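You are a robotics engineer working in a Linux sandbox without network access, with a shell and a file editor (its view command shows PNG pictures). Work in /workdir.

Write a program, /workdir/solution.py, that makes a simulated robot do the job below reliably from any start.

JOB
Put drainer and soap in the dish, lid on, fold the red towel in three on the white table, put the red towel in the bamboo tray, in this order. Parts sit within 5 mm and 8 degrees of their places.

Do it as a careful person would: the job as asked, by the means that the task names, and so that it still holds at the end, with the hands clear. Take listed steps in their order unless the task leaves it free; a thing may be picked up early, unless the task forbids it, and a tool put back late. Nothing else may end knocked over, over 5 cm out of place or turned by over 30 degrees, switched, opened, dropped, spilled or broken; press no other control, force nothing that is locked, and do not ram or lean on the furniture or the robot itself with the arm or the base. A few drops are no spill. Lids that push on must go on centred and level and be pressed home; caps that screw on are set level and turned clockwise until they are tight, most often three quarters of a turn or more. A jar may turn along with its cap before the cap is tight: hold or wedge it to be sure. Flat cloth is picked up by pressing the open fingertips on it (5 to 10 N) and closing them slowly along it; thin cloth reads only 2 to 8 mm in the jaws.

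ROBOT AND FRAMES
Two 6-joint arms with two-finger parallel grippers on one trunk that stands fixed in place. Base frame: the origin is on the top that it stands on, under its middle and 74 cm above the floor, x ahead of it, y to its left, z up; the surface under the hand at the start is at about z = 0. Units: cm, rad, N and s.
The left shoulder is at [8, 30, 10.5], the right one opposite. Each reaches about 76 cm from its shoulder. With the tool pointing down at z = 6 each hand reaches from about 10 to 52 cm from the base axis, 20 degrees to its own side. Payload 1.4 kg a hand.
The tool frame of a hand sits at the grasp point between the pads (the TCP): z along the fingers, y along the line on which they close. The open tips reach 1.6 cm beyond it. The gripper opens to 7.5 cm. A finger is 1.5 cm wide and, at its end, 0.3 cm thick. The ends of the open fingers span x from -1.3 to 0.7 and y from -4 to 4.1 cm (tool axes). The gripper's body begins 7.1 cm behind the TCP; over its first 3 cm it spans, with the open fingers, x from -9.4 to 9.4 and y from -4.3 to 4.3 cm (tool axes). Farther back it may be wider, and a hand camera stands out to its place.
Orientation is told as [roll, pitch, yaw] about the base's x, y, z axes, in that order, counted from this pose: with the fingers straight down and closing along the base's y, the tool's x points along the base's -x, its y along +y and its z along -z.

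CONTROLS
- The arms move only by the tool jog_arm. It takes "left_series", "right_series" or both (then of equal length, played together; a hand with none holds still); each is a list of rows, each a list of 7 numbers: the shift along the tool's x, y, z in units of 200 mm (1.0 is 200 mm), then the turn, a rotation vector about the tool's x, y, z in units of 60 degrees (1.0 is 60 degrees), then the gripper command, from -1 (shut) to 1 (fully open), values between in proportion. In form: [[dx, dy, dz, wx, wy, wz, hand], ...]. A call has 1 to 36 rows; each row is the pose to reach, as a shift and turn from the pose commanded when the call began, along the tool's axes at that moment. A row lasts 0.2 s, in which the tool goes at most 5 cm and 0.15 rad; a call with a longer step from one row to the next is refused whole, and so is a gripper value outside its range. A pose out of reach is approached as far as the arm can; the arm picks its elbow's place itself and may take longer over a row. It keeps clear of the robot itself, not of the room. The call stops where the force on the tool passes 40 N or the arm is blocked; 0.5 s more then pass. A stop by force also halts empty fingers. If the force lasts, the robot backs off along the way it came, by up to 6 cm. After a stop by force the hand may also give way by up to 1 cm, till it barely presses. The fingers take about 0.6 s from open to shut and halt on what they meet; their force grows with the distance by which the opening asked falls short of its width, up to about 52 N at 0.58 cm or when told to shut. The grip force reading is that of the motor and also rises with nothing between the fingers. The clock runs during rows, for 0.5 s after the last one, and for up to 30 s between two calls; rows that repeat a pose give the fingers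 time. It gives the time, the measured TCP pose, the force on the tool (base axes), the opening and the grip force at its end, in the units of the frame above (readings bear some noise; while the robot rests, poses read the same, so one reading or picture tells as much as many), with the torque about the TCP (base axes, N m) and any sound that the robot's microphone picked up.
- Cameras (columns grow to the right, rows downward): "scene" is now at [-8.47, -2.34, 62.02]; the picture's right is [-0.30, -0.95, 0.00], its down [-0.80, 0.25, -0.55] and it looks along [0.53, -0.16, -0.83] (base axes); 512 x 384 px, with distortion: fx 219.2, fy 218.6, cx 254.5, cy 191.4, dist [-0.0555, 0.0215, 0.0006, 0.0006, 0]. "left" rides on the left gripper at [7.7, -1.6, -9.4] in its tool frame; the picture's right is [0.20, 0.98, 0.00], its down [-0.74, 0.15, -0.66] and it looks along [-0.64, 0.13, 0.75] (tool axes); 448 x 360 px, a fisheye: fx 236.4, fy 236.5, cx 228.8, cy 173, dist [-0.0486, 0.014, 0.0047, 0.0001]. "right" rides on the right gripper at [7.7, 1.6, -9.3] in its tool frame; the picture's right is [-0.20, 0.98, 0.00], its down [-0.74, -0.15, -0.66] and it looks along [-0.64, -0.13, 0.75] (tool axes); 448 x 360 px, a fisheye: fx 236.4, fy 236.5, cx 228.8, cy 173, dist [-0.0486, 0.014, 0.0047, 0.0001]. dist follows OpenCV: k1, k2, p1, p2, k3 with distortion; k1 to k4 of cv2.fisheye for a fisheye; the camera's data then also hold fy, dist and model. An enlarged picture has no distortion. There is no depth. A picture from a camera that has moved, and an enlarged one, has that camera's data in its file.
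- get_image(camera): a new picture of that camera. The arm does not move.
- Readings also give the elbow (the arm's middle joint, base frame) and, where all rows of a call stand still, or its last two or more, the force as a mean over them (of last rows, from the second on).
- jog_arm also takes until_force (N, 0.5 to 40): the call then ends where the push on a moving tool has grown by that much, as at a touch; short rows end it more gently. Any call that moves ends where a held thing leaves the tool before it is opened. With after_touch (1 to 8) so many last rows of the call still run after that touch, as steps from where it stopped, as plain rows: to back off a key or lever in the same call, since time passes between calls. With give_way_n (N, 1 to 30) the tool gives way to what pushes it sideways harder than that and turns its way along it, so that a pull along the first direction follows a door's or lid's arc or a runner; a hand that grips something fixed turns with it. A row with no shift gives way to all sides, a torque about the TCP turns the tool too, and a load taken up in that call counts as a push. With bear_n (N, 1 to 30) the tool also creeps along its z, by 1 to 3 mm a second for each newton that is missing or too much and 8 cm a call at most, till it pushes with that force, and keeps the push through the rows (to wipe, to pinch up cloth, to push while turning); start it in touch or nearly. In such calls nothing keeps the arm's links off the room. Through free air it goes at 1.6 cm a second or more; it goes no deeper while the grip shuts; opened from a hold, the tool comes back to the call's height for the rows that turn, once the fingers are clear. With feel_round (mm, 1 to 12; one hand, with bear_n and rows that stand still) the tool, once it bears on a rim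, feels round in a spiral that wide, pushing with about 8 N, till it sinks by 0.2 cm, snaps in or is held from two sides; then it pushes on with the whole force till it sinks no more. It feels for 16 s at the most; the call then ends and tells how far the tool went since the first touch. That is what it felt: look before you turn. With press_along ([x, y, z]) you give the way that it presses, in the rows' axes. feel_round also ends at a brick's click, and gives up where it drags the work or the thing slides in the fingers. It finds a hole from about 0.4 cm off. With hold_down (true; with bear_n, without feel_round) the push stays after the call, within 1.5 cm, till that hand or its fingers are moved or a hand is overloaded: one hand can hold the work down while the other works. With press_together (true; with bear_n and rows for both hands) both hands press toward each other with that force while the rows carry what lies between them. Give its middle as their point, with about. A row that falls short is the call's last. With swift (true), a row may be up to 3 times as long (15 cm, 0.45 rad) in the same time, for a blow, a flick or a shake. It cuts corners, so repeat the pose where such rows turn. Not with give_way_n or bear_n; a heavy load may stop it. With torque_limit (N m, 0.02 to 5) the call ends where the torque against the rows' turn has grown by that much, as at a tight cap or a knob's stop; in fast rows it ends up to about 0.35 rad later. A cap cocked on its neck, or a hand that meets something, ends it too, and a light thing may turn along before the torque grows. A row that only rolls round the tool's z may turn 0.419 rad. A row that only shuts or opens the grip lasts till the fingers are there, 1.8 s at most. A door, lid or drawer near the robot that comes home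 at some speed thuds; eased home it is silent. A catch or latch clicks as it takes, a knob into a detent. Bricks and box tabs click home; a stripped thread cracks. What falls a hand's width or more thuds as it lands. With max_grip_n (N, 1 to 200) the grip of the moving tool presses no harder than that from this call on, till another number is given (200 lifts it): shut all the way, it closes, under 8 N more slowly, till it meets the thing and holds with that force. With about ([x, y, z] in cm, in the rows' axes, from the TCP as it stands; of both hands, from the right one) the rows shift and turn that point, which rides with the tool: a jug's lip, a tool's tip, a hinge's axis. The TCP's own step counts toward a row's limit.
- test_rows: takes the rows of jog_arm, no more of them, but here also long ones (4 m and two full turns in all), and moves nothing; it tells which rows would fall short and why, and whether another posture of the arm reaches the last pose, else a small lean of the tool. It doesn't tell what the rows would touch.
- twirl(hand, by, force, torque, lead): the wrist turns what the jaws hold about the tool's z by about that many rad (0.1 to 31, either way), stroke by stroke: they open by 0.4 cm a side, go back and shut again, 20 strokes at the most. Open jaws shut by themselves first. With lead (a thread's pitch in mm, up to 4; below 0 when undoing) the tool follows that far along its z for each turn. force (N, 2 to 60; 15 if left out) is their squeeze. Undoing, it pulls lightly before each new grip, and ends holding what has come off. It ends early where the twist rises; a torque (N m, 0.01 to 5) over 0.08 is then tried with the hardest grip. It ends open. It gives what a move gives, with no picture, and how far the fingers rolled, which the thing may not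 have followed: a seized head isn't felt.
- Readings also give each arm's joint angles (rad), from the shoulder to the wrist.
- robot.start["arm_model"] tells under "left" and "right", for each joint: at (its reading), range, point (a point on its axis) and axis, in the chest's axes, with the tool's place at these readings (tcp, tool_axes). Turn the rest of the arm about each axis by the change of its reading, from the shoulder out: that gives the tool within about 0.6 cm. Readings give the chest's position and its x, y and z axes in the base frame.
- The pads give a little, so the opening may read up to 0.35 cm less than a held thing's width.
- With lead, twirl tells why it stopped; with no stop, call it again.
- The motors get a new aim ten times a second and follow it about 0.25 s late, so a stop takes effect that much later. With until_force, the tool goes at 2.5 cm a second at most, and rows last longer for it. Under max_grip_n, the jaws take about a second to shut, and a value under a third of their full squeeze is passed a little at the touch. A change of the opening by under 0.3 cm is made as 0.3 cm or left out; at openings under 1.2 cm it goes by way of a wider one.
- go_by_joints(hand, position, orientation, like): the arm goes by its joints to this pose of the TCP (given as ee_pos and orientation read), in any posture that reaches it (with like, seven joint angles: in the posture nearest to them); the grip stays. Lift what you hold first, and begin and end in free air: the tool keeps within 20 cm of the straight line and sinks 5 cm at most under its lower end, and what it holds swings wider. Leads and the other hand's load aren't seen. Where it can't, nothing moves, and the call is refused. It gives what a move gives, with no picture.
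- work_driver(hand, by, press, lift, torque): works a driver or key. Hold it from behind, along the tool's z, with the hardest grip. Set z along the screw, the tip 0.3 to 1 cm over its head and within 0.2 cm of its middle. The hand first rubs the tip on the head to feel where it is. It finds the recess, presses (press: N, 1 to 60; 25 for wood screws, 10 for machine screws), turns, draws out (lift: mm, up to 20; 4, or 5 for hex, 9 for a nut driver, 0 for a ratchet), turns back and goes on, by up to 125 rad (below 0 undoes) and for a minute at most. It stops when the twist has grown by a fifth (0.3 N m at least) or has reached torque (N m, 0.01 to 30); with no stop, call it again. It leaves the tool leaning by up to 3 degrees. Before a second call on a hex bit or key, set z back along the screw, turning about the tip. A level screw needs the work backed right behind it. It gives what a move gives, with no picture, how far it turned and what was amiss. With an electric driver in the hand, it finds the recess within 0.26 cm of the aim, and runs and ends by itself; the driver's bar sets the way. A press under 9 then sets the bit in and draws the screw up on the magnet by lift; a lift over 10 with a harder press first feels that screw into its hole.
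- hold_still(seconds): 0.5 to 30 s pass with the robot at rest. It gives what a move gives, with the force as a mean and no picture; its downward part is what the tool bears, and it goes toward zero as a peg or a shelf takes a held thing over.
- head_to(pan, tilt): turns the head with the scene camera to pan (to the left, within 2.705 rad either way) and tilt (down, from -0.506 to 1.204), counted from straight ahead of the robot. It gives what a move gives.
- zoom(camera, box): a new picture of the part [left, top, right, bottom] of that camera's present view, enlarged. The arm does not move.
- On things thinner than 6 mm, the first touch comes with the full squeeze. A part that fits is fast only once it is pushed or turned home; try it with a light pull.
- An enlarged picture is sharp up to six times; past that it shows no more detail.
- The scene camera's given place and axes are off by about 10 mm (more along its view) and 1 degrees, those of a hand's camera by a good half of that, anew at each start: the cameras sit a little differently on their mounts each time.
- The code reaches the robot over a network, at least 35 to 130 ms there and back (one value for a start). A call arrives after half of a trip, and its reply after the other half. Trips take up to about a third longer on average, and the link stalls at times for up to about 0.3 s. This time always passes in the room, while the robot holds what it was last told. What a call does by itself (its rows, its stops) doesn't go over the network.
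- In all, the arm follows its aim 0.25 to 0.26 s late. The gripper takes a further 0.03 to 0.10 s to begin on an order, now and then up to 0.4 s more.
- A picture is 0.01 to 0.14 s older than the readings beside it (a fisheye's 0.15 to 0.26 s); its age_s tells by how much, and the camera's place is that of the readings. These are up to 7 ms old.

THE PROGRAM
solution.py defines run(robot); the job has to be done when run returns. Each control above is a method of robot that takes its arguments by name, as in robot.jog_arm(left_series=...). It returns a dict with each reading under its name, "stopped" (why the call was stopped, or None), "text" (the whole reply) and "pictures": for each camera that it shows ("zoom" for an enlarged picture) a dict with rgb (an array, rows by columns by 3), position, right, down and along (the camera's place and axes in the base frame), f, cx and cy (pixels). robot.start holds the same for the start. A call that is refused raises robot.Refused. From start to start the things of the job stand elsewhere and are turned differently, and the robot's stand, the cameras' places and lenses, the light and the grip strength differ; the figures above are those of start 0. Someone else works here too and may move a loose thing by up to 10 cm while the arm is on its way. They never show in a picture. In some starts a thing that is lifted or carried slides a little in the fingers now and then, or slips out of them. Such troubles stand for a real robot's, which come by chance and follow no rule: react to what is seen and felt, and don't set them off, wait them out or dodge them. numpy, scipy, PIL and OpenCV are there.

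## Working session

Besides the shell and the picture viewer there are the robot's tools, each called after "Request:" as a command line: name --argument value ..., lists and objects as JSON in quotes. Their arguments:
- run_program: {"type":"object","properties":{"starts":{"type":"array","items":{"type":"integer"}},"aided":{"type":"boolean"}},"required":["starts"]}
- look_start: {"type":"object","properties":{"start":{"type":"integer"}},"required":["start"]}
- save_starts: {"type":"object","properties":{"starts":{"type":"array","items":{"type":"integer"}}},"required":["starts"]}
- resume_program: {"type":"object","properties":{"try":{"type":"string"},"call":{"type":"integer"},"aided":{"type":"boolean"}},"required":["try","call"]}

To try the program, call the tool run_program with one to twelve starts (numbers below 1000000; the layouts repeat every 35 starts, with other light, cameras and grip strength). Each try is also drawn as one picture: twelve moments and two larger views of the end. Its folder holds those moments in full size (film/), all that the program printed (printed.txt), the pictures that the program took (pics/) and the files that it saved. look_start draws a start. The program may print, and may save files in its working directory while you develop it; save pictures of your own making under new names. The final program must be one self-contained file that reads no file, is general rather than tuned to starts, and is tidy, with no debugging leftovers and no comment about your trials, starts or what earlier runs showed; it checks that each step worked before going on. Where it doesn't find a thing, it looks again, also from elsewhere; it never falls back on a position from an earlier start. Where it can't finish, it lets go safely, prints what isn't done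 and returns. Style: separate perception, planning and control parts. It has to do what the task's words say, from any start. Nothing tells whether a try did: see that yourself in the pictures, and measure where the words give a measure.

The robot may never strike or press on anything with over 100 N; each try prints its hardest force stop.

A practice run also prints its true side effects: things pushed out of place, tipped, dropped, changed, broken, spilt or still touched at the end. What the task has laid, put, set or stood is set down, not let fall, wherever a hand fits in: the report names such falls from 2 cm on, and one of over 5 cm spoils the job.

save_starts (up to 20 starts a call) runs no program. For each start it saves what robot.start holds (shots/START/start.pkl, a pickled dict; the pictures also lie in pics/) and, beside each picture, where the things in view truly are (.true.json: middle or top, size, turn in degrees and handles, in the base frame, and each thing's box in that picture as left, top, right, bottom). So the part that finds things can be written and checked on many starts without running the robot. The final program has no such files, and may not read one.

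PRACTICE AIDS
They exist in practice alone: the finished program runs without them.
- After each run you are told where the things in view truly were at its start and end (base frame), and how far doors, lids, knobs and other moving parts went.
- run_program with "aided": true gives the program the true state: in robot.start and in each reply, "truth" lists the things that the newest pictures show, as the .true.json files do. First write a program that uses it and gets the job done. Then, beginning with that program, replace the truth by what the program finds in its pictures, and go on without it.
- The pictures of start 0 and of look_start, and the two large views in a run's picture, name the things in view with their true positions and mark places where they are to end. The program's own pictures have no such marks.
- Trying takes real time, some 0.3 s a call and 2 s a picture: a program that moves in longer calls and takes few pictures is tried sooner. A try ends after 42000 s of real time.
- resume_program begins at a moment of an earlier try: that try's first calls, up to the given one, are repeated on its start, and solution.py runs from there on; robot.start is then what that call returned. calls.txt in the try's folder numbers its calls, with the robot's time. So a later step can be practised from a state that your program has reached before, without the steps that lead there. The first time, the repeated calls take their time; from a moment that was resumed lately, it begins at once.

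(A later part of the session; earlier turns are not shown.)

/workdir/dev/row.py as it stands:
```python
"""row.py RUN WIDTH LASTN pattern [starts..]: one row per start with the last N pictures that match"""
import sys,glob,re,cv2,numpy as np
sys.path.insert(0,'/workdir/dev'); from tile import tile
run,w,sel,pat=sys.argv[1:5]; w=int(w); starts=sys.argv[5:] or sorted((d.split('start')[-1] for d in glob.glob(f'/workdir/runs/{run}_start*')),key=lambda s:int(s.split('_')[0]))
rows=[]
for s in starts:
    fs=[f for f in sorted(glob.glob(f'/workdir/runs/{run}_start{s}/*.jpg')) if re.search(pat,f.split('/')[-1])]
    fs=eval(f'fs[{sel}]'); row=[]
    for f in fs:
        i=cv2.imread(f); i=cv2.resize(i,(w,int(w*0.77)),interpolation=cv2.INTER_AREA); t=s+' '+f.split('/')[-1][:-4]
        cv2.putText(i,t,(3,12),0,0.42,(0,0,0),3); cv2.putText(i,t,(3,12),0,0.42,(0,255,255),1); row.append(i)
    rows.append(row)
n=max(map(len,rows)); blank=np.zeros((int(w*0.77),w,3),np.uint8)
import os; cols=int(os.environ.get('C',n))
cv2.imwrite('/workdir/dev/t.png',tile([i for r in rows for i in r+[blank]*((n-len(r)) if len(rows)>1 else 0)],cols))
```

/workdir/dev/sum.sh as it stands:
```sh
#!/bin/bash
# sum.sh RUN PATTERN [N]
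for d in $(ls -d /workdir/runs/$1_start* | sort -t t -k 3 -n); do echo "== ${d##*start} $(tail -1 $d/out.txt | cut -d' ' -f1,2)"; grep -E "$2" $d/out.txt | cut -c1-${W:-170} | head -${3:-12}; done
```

Request:
run_program --starts '[5,21,159,122,39,44,37,45,57,35,68,64]' --aided true

```text
start 5: the program ran to its end; ended at 283 s after 249 calls; force stops 0; side effects: none; picture: runs/023_start5/film.png
truly, at the start (base frame, cm): teal soap dish middle [21.1, -16.4, 0.7], turned 158.0 degrees; slatted soap drainer middle [41.8, -44.5, 0.7], turned -177.0 degrees; purple soap bar middle [36.4, -21.0, 1.0], turned -88.0 degrees; teal china lid middle [50.3, -22.2, 3.2], turned 103.0 degrees; red towel middle [35.7, 5.6, 2.0], its own corners [[49.5, 8.9, 0.4], [34.1, 12.3, 0.3], [28.0, 11.3, 3.3], [37.4, -7.2, 0.3]], 26% lying open; white table top [30.7, 6.9, 0.0], turned 77.0 degrees; bamboo tray inside top [40.4, 37.5, 0.6], turned 59.0 degrees; bamboo tray middle [40.4, 37.5, 1.4], turned 59.0 degrees
truly, at the end (base frame, cm): teal soap dish middle [21.2, -15.9, 0.7], turned 159.0 degrees; teal china lid middle [21.1, -15.6, 3.7], turned 159.0 degrees; red towel middle [41.1, 37.2, 2.0], its own corners [[56.0, 35.8, 2.6], [31.4, 49.1, 1.0], [29.3, 42.5, 0.9], [53.4, 26.3, 0.9]], 34% lying open; white table top [30.7, 6.9, 0.0], turned 77.0 degrees; bamboo tray inside top [40.4, 37.5, 0.6], turned 59.0 degrees; bamboo tray middle [40.4, 37.5, 1.4], turned 59.0 degrees

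start 21: the program ran to its end; ended at 531 s after 428 calls; force stops 0; side effects: none; picture: runs/023_start21/film.png
truly, at the start (base frame, cm): teal soap dish middle [19.3, -46.3, 0.7], turned 12.0 degrees; slatted soap drainer middle [49.5, -34.2, 0.7], turned 48.0 degrees; purple soap bar middle [45.0, -21.5, 1.0], turned 3.0 degrees; teal china lid middle [25.6, -28.6, 3.2], turned 146.0 degrees; red towel middle [37.4, -4.5, 2.0], its own corners [[43.8, 8.5, 0.8], [31.1, -1.1, 0.3], [27.8, -8.1, 3.0], [49.1, -10.4, 0.3]], 27% lying open; white table top [26.8, -3.4, 0.0], turned 90.0 degrees; bamboo tray inside top [39.8, 30.3, 0.6], turned 105.0 degrees; bamboo tray middle [39.8, 30.3, 1.4], turned 105.0 degrees
truly, at the end (base frame, cm): teal soap dish middle [19.4, -46.6, 0.7], turned 12.0 degrees; teal china lid middle [19.6, -46.7, 3.7], turned -168.0 degrees; red towel middle [19.7, 1.5, 1.7], its own corners [[18.3, 16.3, 0.3], [17.7, 3.5, 3.2], [22.5, -12.5, 0.4], [18.4, -14.1, 0.3]], 35% lying open; white table top [26.8, -3.4, 0.0], turned 90.0 degrees; bamboo tray middle [39.8, 30.3, 1.4], turned 105.0 degrees

start 159: the program ran to its end; ended at 283 s after 254 calls; force stops 0; side effects: none; picture: runs/023_start159/film.png
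truly, at the start (base frame, cm): teal soap dish middle [51.2, -31.8, 0.7], turned -11.0 degrees; slatted soap drainer middle [56.8, -16.9, 0.7], turned -13.0 degrees; purple soap bar middle [47.9, -8.7, 1.0], turned 28.0 degrees; teal china lid middle [23.1, -9.0, 3.2], turned 31.0 degrees; red towel middle [32.6, 6.8, 2.0], its own corners [[42.2, 16.8, 0.3], [27.6, 11.5, 0.3], [21.4, 7.6, 3.1], [41.1, -3.2, 0.3]], 27% lying open; white table top [29.0, 11.7, 0.0], turned 92.0 degrees; bamboo tray inside top [29.4, 52.0, 0.6], turned 85.0 degrees; bamboo tray middle [29.4, 52.0, 1.4], turned 85.0 degrees; succulent middle [3.3, -50.3, 5.3], turned 92.0 degrees
truly, at the end (base frame, cm): teal soap dish middle [51.2, -31.8, 0.7], turned -11.0 degrees; teal china lid middle [51.4, -31.9, 3.7], turned -11.0 degrees; red towel middle [26.2, 53.8, 1.6], its own corners [[41.0, 60.5, 3.1], [12.5, 61.2, 3.8], [11.9, 45.6, 0.9], [41.4, 47.8, 0.9]], 34% lying open; white table top [29.0, 11.7, 0.0], turned 92.0 degrees; bamboo tray inside top [29.4, 52.0, 0.6], turned 85.0 degrees

start 122: the program ran to its end; ended at 240 s after 208 calls; force stops 0; side effects: none; picture: runs/023_start122/film.png
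truly, at the start (base frame, cm): teal soap dish middle [44.0, -26.3, 0.7], turned 109.0 degrees; slatted soap drainer middle [39.0, -44.6, 0.7], turned -94.0 degrees; purple soap bar middle [55.0, -30.2, 1.0], turned -86.0 degrees; teal china lid middle [18.9, -24.1, 3.2], turned 73.0 degrees; red towel middle [35.1, 3.8, 1.9], its own corners [[47.3, 11.3, 0.3], [31.4, 10.0, 0.3], [24.4, 6.3, 3.0], [42.2, -7.6, 0.3]], 27% lying open; white table top [31.4, 3.9, 0.0], turned 76.0 degrees; bamboo tray inside top [48.7, 39.8, 0.6], turned 66.0 degrees; bamboo tray middle [48.7, 39.8, 1.4], turned 66.0 degrees
truly, at the end (base frame, cm): teal soap dish middle [43.3, -26.5, 0.7], turned 110.0 degrees; teal china lid middle [43.5, -26.5, 3.7], turned 110.0 degrees; red towel middle [48.2, 40.7, 1.6], its own corners [[64.9, 43.1, 0.9], [37.8, 54.5, 1.1], [32.7, 37.9, 0.9], [60.9, 31.1, 1.1]], 37% lying open; white table top [31.4, 3.9, 0.0], turned 76.0 degrees; bamboo tray inside top [48.7, 39.8, 0.6], turned 66.0 degrees

start 39: the program ran to its end; ended at 161 s after 180 calls; force stops 0; side effects: none; picture: runs/023_start39/film.png
truly, at the start (base frame, cm): teal soap dish middle [34.1, -27.7, 0.7], turned 71.0 degrees; slatted soap drainer middle [32.9, -40.6, 0.7], turned -3.0 degrees; purple soap bar middle [48.1, -9.6, 1.0], turned 65.0 degrees; teal china lid middle [17.7, -12.4, 3.2], turned -131.0 degrees; red towel middle [34.2, 5.8, 2.0], its own corners [[47.5, 10.2, 0.8], [32.1, 12.5, 0.3], [25.8, 12.1, 3.2], [38.1, -6.6, 0.3]], 27% lying open; white table top [26.8, 7.5, 0.0], turned 76.0 degrees; bamboo tray inside top [36.1, 45.9, 0.6], turned 88.0 degrees; bamboo tray middle [36.1, 45.9, 1.4], turned 88.0 degrees
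truly, at the end (base frame, cm): teal soap dish middle [34.1, -27.7, 0.7], turned 71.0 degrees; slatted soap drainer middle [32.7, -35.6, 1.4], turned 4.0 degrees; purple soap bar middle [48.1, -9.6, 1.0], turned 65.0 degrees; teal china lid middle [17.7, -12.4, 3.2], turned -131.0 degrees; red towel middle [34.2, 5.8, 2.0], its own corners [[47.5, 10.2, 0.8], [32.1, 12.5, 0.3], [25.8, 12.1, 3.2], [38.1, -6.6, 0.3]], 27% lying open; white table top [26.8, 7.5, 0.0], turned 76.0 degrees; bamboo tray inside top [36.1, 45.9, 0.6], turned 88.0 degrees

start 44: the program ran to its end; ended at 311 s after 249 calls; force stops 0; side effects: none; picture: runs/023_start44/film.png
truly, at the start (base frame, cm): teal soap dish middle [41.8, -15.7, 0.7], turned 109.0 degrees; slatted soap drainer middle [50.6, -37.3, 0.7], turned 159.0 degrees; purple soap bar middle [55.2, -19.0, 1.0], turned 115.0 degrees; teal china lid middle [25.2, -30.7, 3.2], turned -128.0 degrees; red towel middle [34.5, 7.0, 2.0], its own corners [[43.5, 17.7, 0.3], [29.3, 11.6, 0.3], [24.9, 7.8, 3.2], [45.0, -2.6, 0.3]], 28% lying open; white table top [28.2, 8.1, 0.0], turned 92.0 degrees; bamboo tray inside top [34.6, 44.5, 0.6], turned 87.0 degrees; bamboo tray middle [34.6, 44.5, 1.4], turned 87.0 degrees
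truly, at the end (base frame, cm): teal soap dish middle [42.2, -15.5, 0.7], turned 108.0 degrees; teal china lid middle [42.3, -15.3, 3.7], turned -72.0 degrees; red towel middle [38.6, 13.7, 0.9], its own corners [[45.6, -2.4, 0.8], [46.3, 26.4, 0.3], [28.4, 27.8, 0.3], [31.5, -1.4, 0.3]], 39% lying open; white table top [28.2, 8.1, 0.0], turned 92.0 degrees; bamboo tray inside top [34.6, 44.5, 0.6], turned 87.0 degrees

start 37: the program ran to its end; ended at 274 s after 232 calls; force stops 0; side effects: none; picture: runs/023_start37/film.png
truly, at the start (base frame, cm): teal soap dish middle [20.4, -21.2, 0.7], turned -87.0 degrees; slatted soap drainer middle [21.9, 5.6, 0.7], turned 129.0 degrees; purple soap bar middle [42.7, -1.4, 1.0], turned -75.0 degrees; teal china lid middle [10.0, -7.6, 3.2], turned -128.0 degrees; red towel middle [35.0, 20.1, 2.0], its own corners [[46.5, 28.5, 2.3], [32.3, 26.8, 0.3], [16.9, 23.0, 4.4], [39.8, 7.5, 0.3]], 29% lying open; white table top [27.0, 24.4, 0.0], turned 56.0 degrees; bamboo tray inside top [55.7, 54.8, 0.6], turned 52.0 degrees; bamboo tray middle [55.7, 54.8, 1.4], turned 52.0 degrees
truly, at the end (base frame, cm): teal soap dish middle [20.4, -21.2, 0.7], turned -87.0 degrees; teal china lid middle [20.2, -21.2, 3.7], turned -87.0 degrees; red towel middle [55.9, 55.5, 2.1], its own corners [[70.9, 53.1, 3.3], [48.4, 70.9, 1.2], [52.9, 63.1, 0.9], [65.4, 42.7, 0.9]], 32% lying open; white table top [27.0, 24.4, 0.0], turned 56.0 degrees; bamboo tray inside top [55.7, 54.8, 0.6], turned 52.0 degrees

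start 45: the program ran to its end; ended at 259 s after 218 calls; force stops 0; side effects: none; picture: runs/023_start45/film.png
truly, at the start (base frame, cm): teal soap dish middle [48.6, -33.4, 0.7], turned -10.0 degrees; slatted soap drainer middle [56.7, -14.0, 0.7], turned 60.0 degrees; purple soap bar middle [52.5, 6.5, 1.0], turned -20.0 degrees; teal china lid middle [25.7, -23.4, 3.2], turned -7.0 degrees; red towel middle [33.5, 8.6, 1.9], its own corners [[41.0, 21.0, 0.5], [27.5, 12.1, 0.3], [16.9, -1.7, 2.8], [44.5, 2.0, 0.3]], 28% lying open; white table top [25.1, 8.1, 0.0], turned 100.0 degrees; bamboo tray inside top [31.0, 43.9, 0.6], turned 109.0 degrees; bamboo tray middle [31.0, 43.9, 1.4], turned 109.0 degrees; succulent middle [8.0, -56.8, 5.3], turned 100.0 degrees
truly, at the end (base frame, cm): teal soap dish middle [48.6, -33.5, 0.7], turned -10.0 degrees; teal china lid middle [48.8, -33.7, 3.7], turned -10.0 degrees; red towel middle [29.7, 43.0, 1.5], its own corners [[14.1, 42.8, 1.0], [40.9, 53.4, 2.6], [43.3, 38.7, 0.9], [17.0, 31.8, 1.0]], 36% lying open; white table top [25.1, 8.1, 0.0], turned 100.0 degrees; bamboo tray inside top [31.0, 43.9, 0.6], turned 109.0 degrees; bamboo tray middle [31.0, 43.9, 1.4], turned 109.0 degrees

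start 57: the program ran to its end; ended at 240 s after 219 calls; force stops 0; side effects: none; picture: runs/023_start57/film.png
truly, at the start (base frame, cm): teal soap dish middle [40.7, -32.2, 0.7], turned 68.0 degrees; slatted soap drainer middle [54.8, -23.7, 0.7], turned -55.0 degrees; purple soap bar middle [40.3, -18.0, 1.0], turned 157.0 degrees; teal china lid middle [19.0, -24.3, 3.2], turned 99.0 degrees; red towel middle [36.9, 2.7, 1.9], its own corners [[49.1, 10.4, 0.3], [33.4, 8.9, 0.4], [17.2, -0.2, 3.1], [43.8, -9.5, 0.3]], 32% lying open; white table top [31.4, 6.0, 0.0], turned 81.0 degrees; bamboo tray inside top [47.0, 38.8, 0.6], turned 67.0 degrees; bamboo tray middle [47.0, 38.8, 1.4], turned 67.0 degrees
truly, at the end (base frame, cm): teal soap dish middle [40.1, -31.9, 0.7], turned 70.0 degrees; teal china lid middle [40.3, -31.9, 3.7], turned 70.0 degrees; red towel middle [46.8, 38.3, 1.5], its own corners [[61.6, 41.4, 3.0], [35.0, 49.9, 0.9], [31.4, 34.2, 0.9], [59.4, 25.7, 0.9]], 37% lying open; white table top [31.4, 6.0, 0.0], turned 81.0 degrees; bamboo tray inside top [47.0, 38.8, 0.6], turned 67.0 degrees

start 35: the program ran to its end; ended at 488 s after 439 calls; force stops 0; side effects: none; picture: runs/023_start35/film.png
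truly, at the start (base frame, cm): teal soap dish middle [36.2, -34.8, 0.7], turned 57.0 degrees; slatted soap drainer middle [46.4, -19.6, 0.7], turned 160.0 degrees; purple soap bar middle [35.4, -11.2, 1.0], turned -110.0 degrees; teal china lid middle [18.6, -16.9, 3.2], turned -149.0 degrees; red towel middle [43.0, 4.0, 1.8], its own corners [[56.0, 10.4, 0.3], [40.1, 10.7, 0.3], [22.4, 2.6, 0.5], [48.8, -9.4, 0.3]], 33% lying open; white table top [31.8, 7.7, 0.0], turned 76.0 degrees; bamboo tray inside top [47.2, 46.7, 0.6], turned 97.0 degrees; bamboo tray middle [47.2, 46.7, 1.4], turned 97.0 degrees
truly, at the end (base frame, cm): teal soap dish middle [36.2, -34.8, 0.7], turned 58.0 degrees; teal china lid middle [36.1, -35.0, 3.7], turned -122.0 degrees; red towel middle [46.1, 45.9, 1.6], its own corners [[61.7, 39.8, 0.9], [36.2, 45.1, 0.8], [30.1, 49.7, 0.9], [59.1, 52.9, 2.5]], 36% lying open; white table top [31.8, 7.7, 0.0], turned 76.0 degrees; bamboo tray inside top [47.2, 46.7, 0.6], turned 97.0 degrees

start 68: the program ran to its end; ended at 135 s after 132 calls; force stops 0; side effects: none; picture: runs/023_start68/film.png
truly, at the start (base frame, cm): teal soap dish middle [55.4, -7.5, 0.7], turned -146.0 degrees; slatted soap drainer middle [49.3, 6.4, 0.7], turned -156.0 degrees; purple soap bar middle [34.1, -0.1, 1.0], turned 1.0 degrees; teal china lid middle [21.4, -14.1, 3.2], turned 85.0 degrees; red towel middle [32.0, 22.3, 2.0], its own corners [[42.1, 32.2, 0.3], [27.3, 27.1, 0.3], [22.2, 22.8, 3.0], [41.5, 12.7, 0.3]], 26% lying open; white table top [27.1, 20.7, 0.0], turned 101.0 degrees; bamboo tray inside top [21.7, 58.9, 0.6], turned 95.0 degrees; succulent middle [11.2, -44.6, 5.3], turned 101.0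 degrees; bamboo tray middle [21.7, 58.9, 1.4], turned 95.0 degrees
truly, at the end (base frame, cm): teal soap dish middle [55.4, -7.5, 0.7], turned -146.0 degrees; slatted soap drainer middle [54.1, 2.2, 0.7], turned -155.0 degrees; purple soap bar middle [34.1, -0.1, 1.0], turned 1.0 degrees; teal china lid middle [21.4, -14.1, 3.2], turned 85.0 degrees; red towel middle [32.0, 22.3, 2.0], its own corners [[42.1, 32.2, 0.3], [27.3, 27.1, 0.3], [22.2, 22.8, 3.0], [41.5, 12.7, 0.3]], 26% lying open; white table top [27.1, 20.7, 0.0], turned 101.0 degrees; bamboo tray inside top [21.7, 58.9, 0.6], turned 95.0 degrees

start 64: the program ran to its end; ended at 195 s after 136 calls; force stops 0; side effects: none; picture: runs/023_start64/film.png
truly, at the start (base frame, cm): teal soap dish middle [38.8, -20.3, 0.7], turned 63.0 degrees; slatted soap drainer middle [46.5, -34.6, 0.7], turned -176.0 degrees; purple soap bar middle [50.8, -11.5, 1.0], turned 75.0 degrees; teal china lid middle [29.4, -39.2, 3.2], turned -87.0 degrees; red towel middle [39.7, 3.2, 2.0], its own corners [[52.5, 9.5, 0.9], [36.9, 9.7, 0.3], [29.9, 6.4, 3.1], [44.7, -8.2, 0.3]], 27% lying open; white table top [27.1, 3.9, 0.0], turned 80.0 degrees; bamboo tray inside top [40.3, 41.5, 0.6], turned 90.0 degrees; bamboo tray middle [40.3, 41.5, 1.4], turned 90.0 degrees
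truly, at the end (base frame, cm): teal soap dish middle [38.8, -20.3, 0.7], turned 63.0 degrees; slatted soap drainer middle [42.5, -27.4, 1.3], turned -143.0 degrees; purple soap bar middle [50.8, -11.5, 1.0], turned 75.0 degrees; teal china lid middle [29.4, -39.2, 3.2], turned -87.0 degrees; red towel middle [39.7, 3.2, 2.0], its own corners [[52.5, 9.5, 0.9], [36.9, 9.7, 0.3], [29.9, 6.4, 3.1], [44.7, -8.2, 0.3]], 27% lying open; white table top [27.1, 3.9, 0.0], turned 80.0 degrees; bamboo tray inside top [40.3, 41.5, 0.6], turned 90.0 degrees
```

```bash
cd /workdir; for s in 39 68 64; do echo == $s; grep -vE ' found ' runs/023_start$s/out.txt | cut -c1-150 | head -32; done
```

```text
== 39
6 4s/13 table [26.46,7.58,0.0] 76.00 [0.32,0.21,0.09,0.01,-0.01,0.0]
14 4s/24 plan drainer right 0.00 5.20 True
16 11s/30 fit drainer 1.00 1.00 [0.1,-0.05,-0.42] [1.48,1.32,1.15]
18 12s/32 fit drainer 1.00 1.00 [0.09,-0.17,0.12] [0.07,-1.26,-0.25]
19 13s/34 at grip [-0.09,-0.14,-0.02]
20 15s/37 width 5.12 21.00
22 16s/39 width 5.12 21.40
22 16s/40 fit drainer 0.95 0.69 [0.06,-0.01,0.08] [0.19,-0.16,-0.15]
23 18s/43 ! jog_arm stopped in row 6 (right hand): the held thing left the tool; the commanded pose is now the measured one 
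23 18s/43 failed carrying the drainer was cut short
38 27s/72 seat error drainer [-1.08,-8.0,-1.25] None [-7.93,-1.25,0.75,-67.00,11]
38 27s/81 failed no hand can move the drainer
50 27s/104 seat error drainer [-1.06,-8.02,-1.25] None [-7.93,-1.25,0.75,-67.00,11]
50 27s/113 failed no hand can move the drainer
60 27s/132 seat error drainer [-1.06,-8.03,-1.25] None [-7.93,-1.25,0.75,-67.00,11]
60 27s/141 failed no hand can move the drainer
70 27s/159 seat error drainer [-1.06,-8.02,-1.25] None [-7.93,-1.25,0.75,-67.00,11]
70 27s/174 failed no hand can move the drainer
82 27s/196 seat error drainer [-1.08,-8.02,-1.25] None [-7.93,-1.25,0.75,-67.00,11]
82 27s/222 failed no hand can move the drainer
92 27s/244 seat error drainer [-1.08,-8.02,-1.25] None [-7.93,-1.25,0.75,-67.00,11]
92 27s/253 failed no hand can move the drainer
102 27s/274 seat error drainer [-1.06,-8.02,-1.25] None [-7.93,-1.25,0.75,-67.00,11]
102 27s/295 failed no hand can move the drainer
114 27s/320 seat error drainer [-1.07,-8.02,-1.25] None [-7.93,-1.25,0.75,-67.00,11]
114 27s/329 failed no hand can move the drainer
124 27s/352 seat error drainer [-1.06,-8.02,-1.25] None [-7.93,-1.25,0.75,-67.00,11]
124 27s/365 failed no hand can move the drainer
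134 27s/385 seat error drainer [-1.07,-8.02,-1.25] None [-7.93,-1.25,0.75,-67.00,11]
134 27s/394 failed no hand can move the drainer
146 27s/420 seat error drainer [-1.07,-8.02,-1.25] None [-7.93,-1.25,0.75,-67.00,11]
146 27s/431 failed no hand can move the drainer
== 68
6 4s/12 table [29.17,19.98,0.0] 101.00 [0.76,0.43,-0.02,-0.01,-0.02,-0.01]
14 4s/24 plan drainer right 0.60 5.20 True
16 11s/32 fit drainer 0.98 1.00 [0.39,0.26,0.03] [1.6,0.2,-1.09]
18 13s/35 fit drainer 0.12 0.68 [0.62,-1.4,0.39] [0.19,-0.09,-3.92]
18 13s/35 failed the drainer is not where it should be
28 16s/48 seat error drainer [-1.62,9.85,-0.16] None [-4.35,-8.77,0.05,-9.00,0]
28 16s/55 failed no hand can move the drainer
36 16s/77 seat error drainer [-1.63,9.85,-0.16] None [-4.35,-8.77,0.05,-9.00,0]
36 16s/84 failed no hand can move the drainer
44 16s/100 seat error drainer [-1.62,9.87,-0.16] None [-4.35,-8.77,0.05,-9.00,0]
44 16s/108 failed no hand can move the drainer
52 16s/128 seat error drainer [-1.63,9.85,-0.16] None [-4.35,-8.77,0.05,-9.00,0]
52 16s/135 failed no hand can move the drainer
60 16s/153 seat error drainer [-1.63,9.85,-0.16] None [-4.35,-8.77,0.05,-9.00,0]
60 16s/161 failed no hand can move the drainer
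68 16s/177 seat error drainer [-1.63,9.86,-0.16] None [-4.35,-8.77,0.05,-9.00,0]
68 16s/190 failed no hand can move the drainer
76 16s/212 seat error drainer [-1.63,9.86,-0.16] None [-4.35,-8.77,0.05,-9.00,0]
76 16s/237 failed no hand can move the drainer
84 16s/259 seat error drainer [-1.63,9.85,-0.16] None [-4.35,-8.77,0.05,-9.00,0]
84 16s/268 failed no hand can move the drainer
92 16s/287 seat error drainer [-1.63,9.86,-0.16] None [-4.35,-8.77,0.05,-9.00,0]
92 16s/304 failed no hand can move the drainer
100 16s/322 seat error drainer [-1.62,9.86,-0.16] None [-4.35,-8.77,0.05,-9.00,0]
100 16s/330 failed no hand can move the drainer
108 16s/348 seat error drainer [-1.63,9.86,-0.16] None [-4.35,-8.77,0.05,-9.00,0]
108 16s/355 failed no hand can move the drainer
116 16s/375 seat error drainer [-1.63,9.86,-0.16] None [-4.35,-8.77,0.05,-9.00,0]
116 16s/389 failed no hand can move the drainer
124 16s/407 seat error drainer [-1.63,9.85,-0.16] None [-4.35,-8.77,0.05,-9.00,0]
124 16s/415 failed no hand can move the drainer
132 16s/430 seat error drainer [-1.62,9.85,-0.16] None [-4.35,-8.77,0.05,-9.00,0]
== 64
6 4s/14 table [28.01,3.45,0.0] 81.00 [0.66,0.01,-0.49,-0.01,-0.01,-0.0]
23 18s/42 plan drainer right 0.00 5.20 True
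25 21s/48 fit drainer 0.99 1.00 [-0.3,-0.31,-0.32] [-0.97,1.93,0.23]
27 22s/51 fit drainer 0.97 1.00 [0.04,0.19,-0.04] [-0.56,-0.58,0.53]
28 23s/53 at grip [-0.12,0.15,-0.09]
29 25s/56 width 5.12 20.80
31 26s/59 width 5.12 20.90
31 26s/59 fit drainer 0.90 0.66 [0.29,-0.0,0.38] [-0.31,-0.74,-0.31]
32 29s/66 ! jog_arm stopped in row 9 (right hand): the held thing left the tool; the commanded pose is now the measured one 
32 29s/66 failed carrying the drainer was cut short
45 40s/86 seat error drainer [4.03,-7.08,-0.46] None [-4.65,-6.52,0.65,-26.00,15]
45 40s/99 failed no hand can move the drainer
52 40s/120 seat error drainer [4.03,-7.07,-0.45] None [-4.65,-6.52,0.65,-26.00,15]
52 40s/132 failed no hand can move the drainer
59 40s/151 seat error drainer [4.03,-7.04,-0.45] None [-4.65,-6.52,0.65,-26.00,15]
59 40s/167 failed no hand can move the drainer
66 40s/188 seat error drainer [4.03,-7.07,-0.45] None [-4.65,-6.52,0.65,-26.00,15]
66 40s/210 failed no hand can move the drainer
73 40s/232 seat error drainer [4.03,-7.08,-0.45] None [-4.65,-6.52,0.65,-26.00,15]
73 40s/247 failed no hand can move the drainer
80 40s/270 seat error drainer [4.01,-7.06,-0.45] None [-4.65,-6.52,0.65,-26.00,15]
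80 40s/297 failed no hand can move the drainer
87 40s/323 seat error drainer [4.03,-7.08,-0.45] None [-4.65,-6.52,0.65,-26.00,15]
87 40s/333 failed no hand can move the drainer
94 40s/350 seat error drainer [4.01,-7.06,-0.45] None [-4.65,-6.52,0.65,-26.00,15]
94 40s/369 failed no hand can move the drainer
101 40s/395 seat error drainer [4.03,-7.08,-0.45] None [-4.65,-6.52,0.65,-26.00,15]
101 40s/405 failed no hand can move the drainer
108 40s/425 seat error drainer [4.02,-7.05,-0.46] None [-4.65,-6.52,0.65,-26.00,15]
108 40s/437 failed no hand can move the drainer
115 40s/461 seat error drainer [4.04,-7.08,-0.45] None [-4.65,-6.52,0.65,-26.00,15]
115 40s/470 failed no hand can move the drainer
```

```bash
cd /workdir; W=120 dev/sum.sh 023 'failed|FAILED|CRASH|!|lifted|PULL 1[0-9]' 16 | grep -v 'no hand can' | cut -d' ' -f1,3- | sed 's/the commanded pose.*//'; python3 dev/row.py 023 190 ':8' 'leg' 5 21 159 122 44 37 45 57 35
```

```text
== 249 282s/988
90 failed the lid cannot be lined up
142 lifted {left:0.47,right:0.40}
166 PULL 11.00 10.99 [0.43,0.40] [-0.30,-5.50] 25.46
168 PULL 12.00 11.68 [0.43,0.40] [-0.60,4.70] 26.57
170 PULL 13.00 12.13 [0.43,0.40] [-1.80,3.70] 27.32
172 PULL 14.00 12.55 [0.43,0.40] [-2.90,6.60] 27.62
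174 PULL 15.00 12.71 [0.43,0.40] [-3.20,7.10] 27.79
176 PULL 16.00 12.94 [0.43,0.40] [-5.00,8.70] 27.99
201 lifted {left:0.38,right:0.38}
235 lifted {left:1.01}
== 
16 failed the drainer is not where it should be
117 lifted {left:0.49,right:0.38}
141 PULL 11.00 11.04 [0.48,0.38] [2.30,-3.20] 24.23
143 PULL 12.00 11.63 [0.48,0.38] [-3.10,2.90] 25.03
145 PULL 13.00 12.34 [0.48,0.38] [-4.70,3.80] 26.41
147 PULL 14.00 12.62 [0.48,0.38] [-4.40,5.70] 26.66
149 PULL 15.00 12.81 [0.48,0.38] [-8.90,7.90] 26.85
151 PULL 16.00 12.95 [0.48,0.38] [-9.00,8.00] 26.90
176 lifted {left:0.42,right:0.38}
199 PULL 11.00 11.44 [0.36,0.38] [2.10,-4.10] 29.55
201 PULL 12.00 11.99 [0.36,0.38] [-0.10,4.30] 29.55
203 PULL 13.00 12.66 [0.36,0.38] [-1.30,5.40] 29.55
205 PULL 14.00 12.85 [0.36,0.38] [-2.70,5.30] 29.54
207 PULL 15.00 13.06 [0.36,0.38] [-5.50,7.10] 29.52
209 PULL 16.00 13.20 [0.36,0.38] [-6.50,9.50] 29.50
234 lifted {left:0.46,right:0.49}
== 439 486s/1832
19 failed the drainer is not where it should be
143 lifted {left:0.27,right:0.30}
167 PULL 11.00 11.08 [0.27,0.30] [1.30,-0.30] 25.32
169 PULL 12.00 11.63 [0.27,0.30] [-1.80,0.20] 26.10
171 PULL 13.00 12.30 [0.27,0.30] [-3.80,0.40] 27.32
173 PULL 14.00 12.47 [0.27,0.30] [-4.10,1.10] 27.60
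175 PULL 15.00 12.60 [0.27,0.30] [-4.00,4.00] 27.77
177 PULL 16.00 12.68 [0.27,0.30] [-2.60,5.80] 27.88
202 ! jog_arm  [left hand out of reach, approached as far as the arm can: row 8 (row 8: the arm would meet the 
206 lifted {left:0.49,right:0.65}
229 PULL 11.00 11.32 [0.46,0.38] [0.30,-0.60] 28.80
231 PULL 12.00 11.85 [0.46,0.38] [-1.70,0.90] 29.00
233 PULL 13.00 12.41 [0.46,0.38] [-1.00,2.20] 29.31
235 PULL 14.00 12.70 [0.46,0.38] [-2.50,4.30] 29.26
237 PULL 15.00 12.90 [0.46,0.38] [-5.90,6.70] 29.15
239 PULL 16.00 13.07 [0.46,0.38] [-6.40,9.30] 29.03
== 232 272s/933
43 failed the soap is not where it should be
125 lifted {left:0.31,right:0.41}
149 PULL 11.00 11.13 [0.31,0.38] [3.20,-5.90] 24.37
151 PULL 12.00 11.71 [0.31,0.38] [-0.80,5.20] 25.44
153 PULL 13.00 12.65 [0.31,0.38] [-1.40,5.30] 27.24
155 PULL 14.00 12.91 [0.31,0.38] [-2.80,6.00] 27.66
157 PULL 15.00 13.04 [0.31,0.38] [-2.70,6.60] 27.89
159 PULL 16.00 13.17 [0.31,0.38] [-4.30,9.20] 27.93
184 lifted {left:0.41,right:0.38}
218 lifted {left:1.01}
== 
23 ! jog_arm stopped in row 6 (right hand): the held thing left the tool; 
23 failed carrying the drainer was cut short
180 FAILED Traceback (most recent call last):
== 
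134 lifted {left:0.46,right:0.42}
183 lifted {left:0.44,right:0.40}
211 failed the towel is not where it was seen
223 failed the towel is not where it was seen
235 failed the towel is not where it was seen
247 failed the towel is not where it was seen
249 FAILED Traceback (most recent call last):
== 218 258s/995
109 lifted {left:0.38,right:0.28}
134 PULL 11.00 11.22 [0.37,0.23] [4.20,-2.80] 23.84
136 PULL 12.00 11.81 [0.37,0.23] [-2.60,0.90] 24.54
138 PULL 13.00 12.63 [0.37,0.23] [-2.00,2.60] 26.00
140 PULL 14.00 13.23 [0.37,0.23] [-4.40,3.40] 27.21
142 PULL 15.00 13.91 [0.37,0.23] [-3.50,3.00] 28.60
144 PULL 16.00 14.12 [0.37,0.23] [-7.90,5.60] 29.04
169 lifted {left:0.37,right:0.55}
203 lifted {left:1.07}
== 219 239s/851
112 lifted {left:0.46,right:0.41}
136 PULL 11.00 11.26 [0.46,0.39] [3.00,-4.10] 27.20
138 PULL 12.00 11.77 [0.46,0.39] [-4.80,0.40] 27.70
140 PULL 13.00 12.28 [0.46,0.39] [-5.40,2.90] 28.70
142 PULL 14.00 12.46 [0.46,0.39] [-8.00,5.10] 28.80
144 PULL 15.00 12.56 [0.46,0.39] [-8.10,5.90] 28.90
146 PULL 16.00 12.66 [0.46,0.39] [-10.30,7.70] 29.10
171 lifted {left:0.30,right:0.39}
205 lifted {left:1.08}
== 
32 ! jog_arm stopped in row 9 (right hand): the held thing left the tool; 
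32 failed carrying the drainer was cut short
136 FAILED Traceback (most recent call last):
== 
18 failed the drainer is not where it should be
132 FAILED Traceback (most recent call last):
== 208 239s/869
113 lifted {left:0.51,right:0.37}
160 lifted {left:0.44,right:0.58}
194 lifted {left:1.09}
== 254 282s/887
143 lifted {left:0.43,right:0.27}
167 PULL 11.00 11.03 [0.40,0.26] [4.60,-1.90] 25.52
169 PULL 12.00 11.60 [0.40,0.26] [-3.70,0.80] 26.21
171 PULL 13.00 12.76 [0.40,0.26] [-4.10,2.10] 28.50
173 PULL 14.00 13.20 [0.40,0.26] [-5.40,4.10] 29.30
175 PULL 15.00 13.46 [0.40,0.26] [-4.60,4.90] 29.71
177 PULL 16.00 13.67 [0.40,0.26] [-5.60,6.20] 30.12
202 lifted {left:0.26,right:0.38}
240 lifted {left:1.11}
```

View /workdir/dev/t.png

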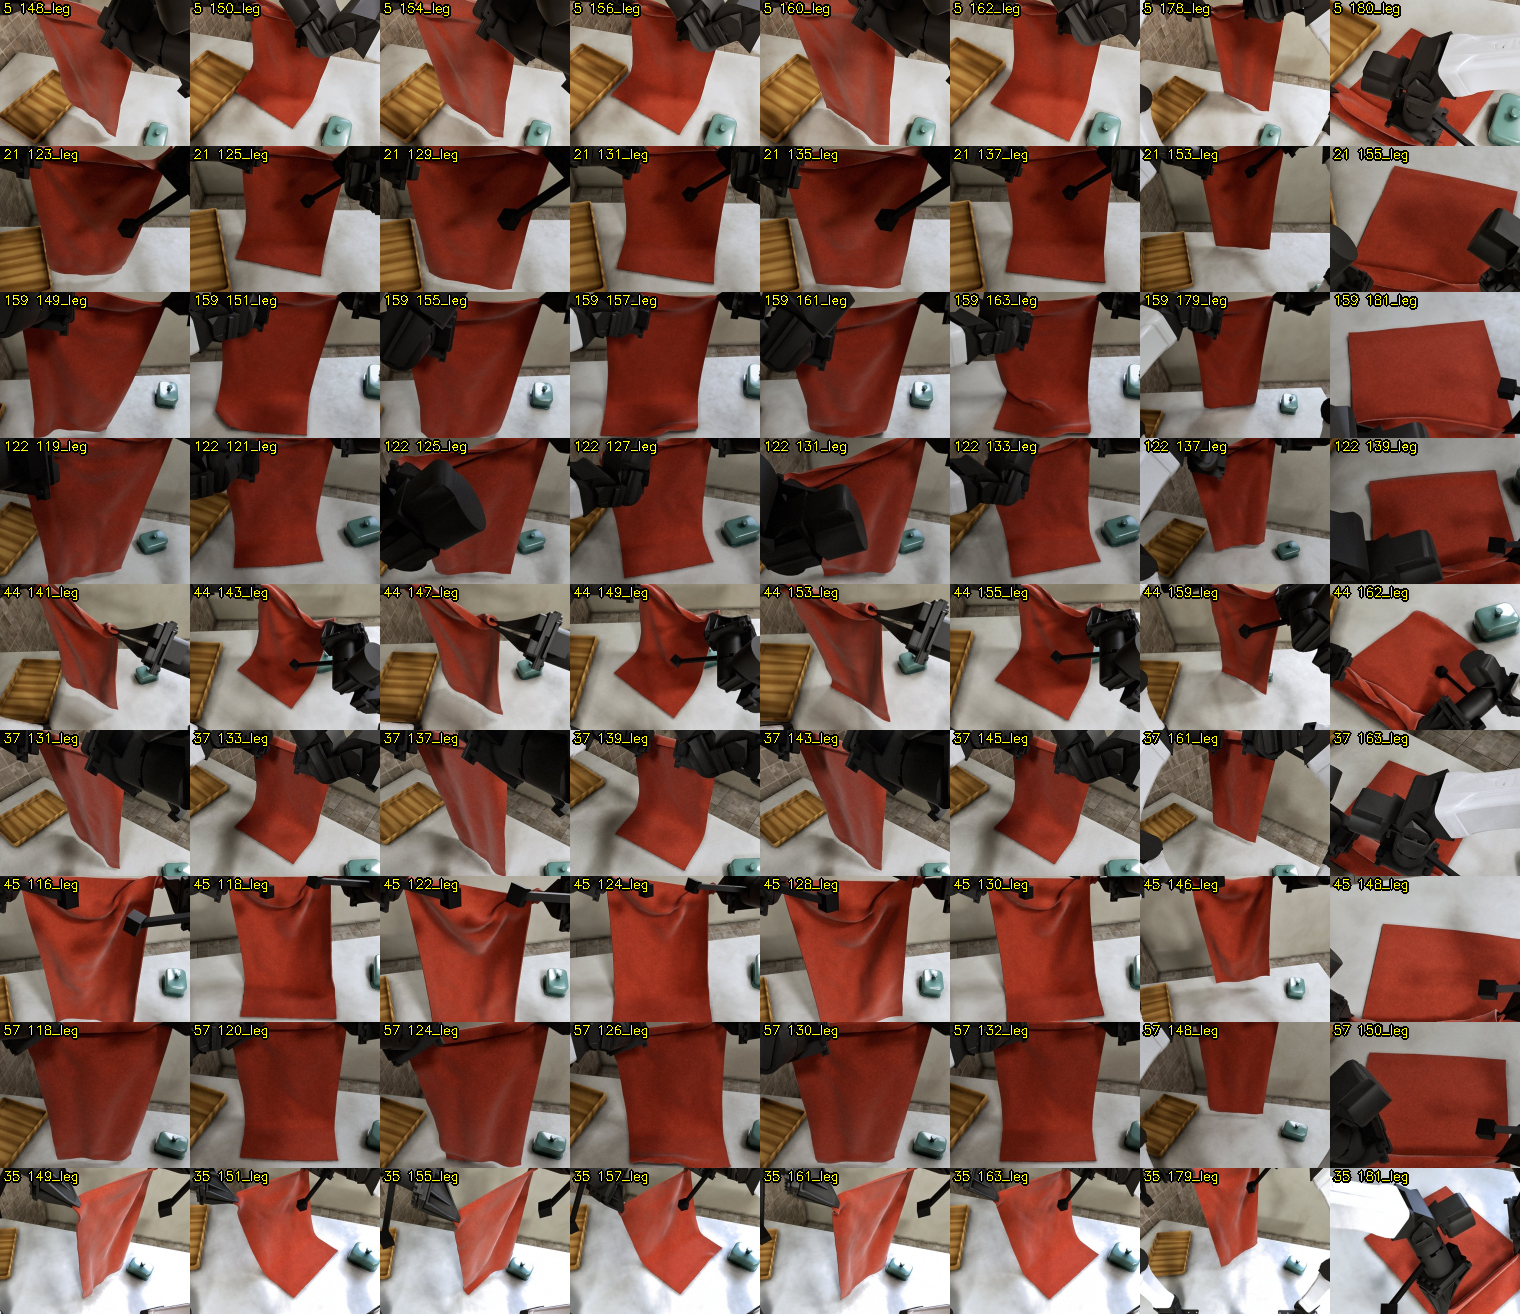

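```bash
cd /workdir; W=110 dev/sum.sh 023 'site|stow|aimed|lower edge' 40 | cut -d' ' -f1,3- | grep -v lower | awk '/^==/{print;next}{printf "%s; ",$0}' | cut -c1-700; python3 dev/row.py 023 220 ':6' 'towel' 5 21 159 122 44 37 45 57 35
```

```text
== 249 282s/988
132 spread site [40.0,2.0,-0.52] 0.44; 136 aimed left [-0.78,-0.29] 0.95; 137 aimed right [-0.29,-0.47] 0.96; 191 fold site [22.0,8.0,-0.52] 0.65; 195 aimed left [0.4,-0.4] 0.73; 196 aimed right [-0.6,-0.2] 0.96; 226 stow 0.70 1.00 [40.75,37.74,2.6] [0.00]; 229 aimed left [-0.89,-1.39] 0.86; == 
107 spread site [44.0,-4.0,-0.17] 0.20; 111 aimed left [-1.14,-0.06] 0.89; 112 aimed right [0.25,0.05] 0.94; 166 spread site [44.0,-4.0,-0.17] 0.20; 170 aimed left [0.07,0.07] 0.88; 171 aimed right [-0.03,-0.13] 0.96; 224 spread site [44.0,-4.0,-0.17] 0.20; 228 aimed left [-1.41,-0.08] 0.81; 229 aimed right [-0.38,-0.16] 0.92; 282 spread site [44.0,-4.0,-0.17] 0.20; 286 aimed left [0.08,-1.04] 0.52; 287 aimed right [0.17,0.17] 0.87; 307 spread site [44.0,-4.0,-0.17] 0.20; 320 spread site [44.0,-4.0,-0.17] 0.20; 324 aimed left [-0.74,-0.08] 0.97; 325 aimed right [-0.64,0.12] 0.86; 378 spread site [44.0,-4.0,-0.17] 0.20; 382 aimed left [-0.83,-0.44] 0.68; 383 aimed right [0.37,-0.13] 0.88; == 
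133 spread site [42.0,10.0,-0.52] 0.40; 137 aimed left [-0.9,-0.27] 0.95; 138 aimed right [-0.53,-1.13] 0.94; 196 spread site [34.0,-8.0,0.7] 3.03; 200 aimed left [-0.44,-0.43] 0.96; 201 aimed right [-1.39,0.63] 0.88; 258 spread site [40.0,-12.0,0.87] 5.67; 262 aimed left [-0.24,0.2] 0.96; 263 aimed right [-0.92,0.84] 0.87; 357 fold site [28.0,-12.0,0.0] 2.52; 361 aimed left [-0.2,0.3] 0.94; 362 aimed right [0.0,-0.1] 0.95; 401 stow 0.39 1.63 [47.11,46.6,3.25] [-0.20]; 404 aimed left [0.03,-0.55] 0.71; 413 aimed left [-0.08,1.35] 0.56; == 232 272s/933
115 spread site [42.0,6.0,-0.52] 0.32; 119 aimed left [-1.34,-1.26] 0.87; 120 aimed right [0.17,-0.43] 0.96; 174 fold site [30.0,14.0,0.0] 0.13; 178 aimed left [0.4,0.5] 0.86; 179 aimed right [0.2,-0.6] 0.96; 209 stow 0.68 1.64 [55.87,55.05,2.48] [-0.30]; 212 aimed left [0.06,-0.95] 0.73; == 
== 
124 spread site [36.0,2.0,-0.7] 0.60; 128 aimed left [0.27,0.27] 0.91; 129 aimed right [0.06,1.27] 0.96; 173 fold site [30.0,10.0,0.0] 0.25; 177 aimed left [-0.2,-1.5] 0.84; 178 aimed right [0.1,1.4] 0.95; 208 stow 1.03 4.78 [34.71,44.69,6.24] [0.40]; 211 aimed left [-0.14,1.95] 0.34; 220 stow 1.03 4.78 [34.72,44.7,6.24] [0.40]; 223 aimed left [-0.12,1.75] 0.34; 232 stow 1.00 4.78 [34.72,44.68,6.24] [0.40]; 235 aimed left [-0.12,1.85] 0.32; 244 stow 1.03 4.78 [34.72,44.7,6.24] [0.40]; 247 aimed left [-0.12,1.75] 0.35; == 218 258s/995
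99 spread site [46.0,0.0,0.0] 0.16; 103 aimed left [0.28,0.16] 0.96; 104 aimed right [-1.23,-0.52] 0.77; 159 fold site [30.0,2.0,-0.17] 0.19; 163 aimed left [-0.5,0.5] 0.96; 164 aimed right [-0.8,-0.7] 0.96; 194 stow 0.37 1.39 [31.11,44.11,3.48] [0.00]; 197 aimed left [-0.08,-0.44] 0.86; == 219 239s/851
102 spread site [46.0,0.0,0.0] 0.16; 106 aimed left [-1.28,-1.31] 0.96; 107 aimed right [-0.6,-0.7] 0.95; 161 fold site [32.0,-2.0,0.0] 0.19; 165 aimed left [-0.2,-0.6] 0.95; 166 aimed right [-0.3,-0.2] 0.91; 196 stow 0.15 1.58 [47.27,39.08,2.74] [0.00]; 199 aimed left [0.01,-0.85] 0.82; == 
== 
== 208 239s/869
103 spread site [42.0,2.0,0.17] 0.16; 107 aimed left [-1.09,0.31] 0.93; 108 aimed right [-0.57,-0.47] 0.94; 150 fold site [32.0,0.0,0.0] 0.15; 154 aimed left [-0.3,0.4] 0.72; 155 aimed right [0.2,0.2] 0.90; 185 stow 0.14 1.59 [48.9,40.04,2.73] [0.00]; 188 aimed left [0.01,-0.55] 0.91; == 254 282s/887
133 spread site [46.0,0.0,0.0] 0.16; 137 aimed left [-0.53,1.57] 0.90; 138 aimed right [0.37,0.17] 0.96; 192 fold site [30.0,-4.0,0.0] 0.07; 196 aimed left [-0.8,1.0] 0.91; 197 aimed right [0.2,0.0] 0.84; 231 stow 0.17 1.50 [29.47,52.11,3.06] [0.00]; 234 aimed left [-0.0,-0.05] 0.90; 
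```

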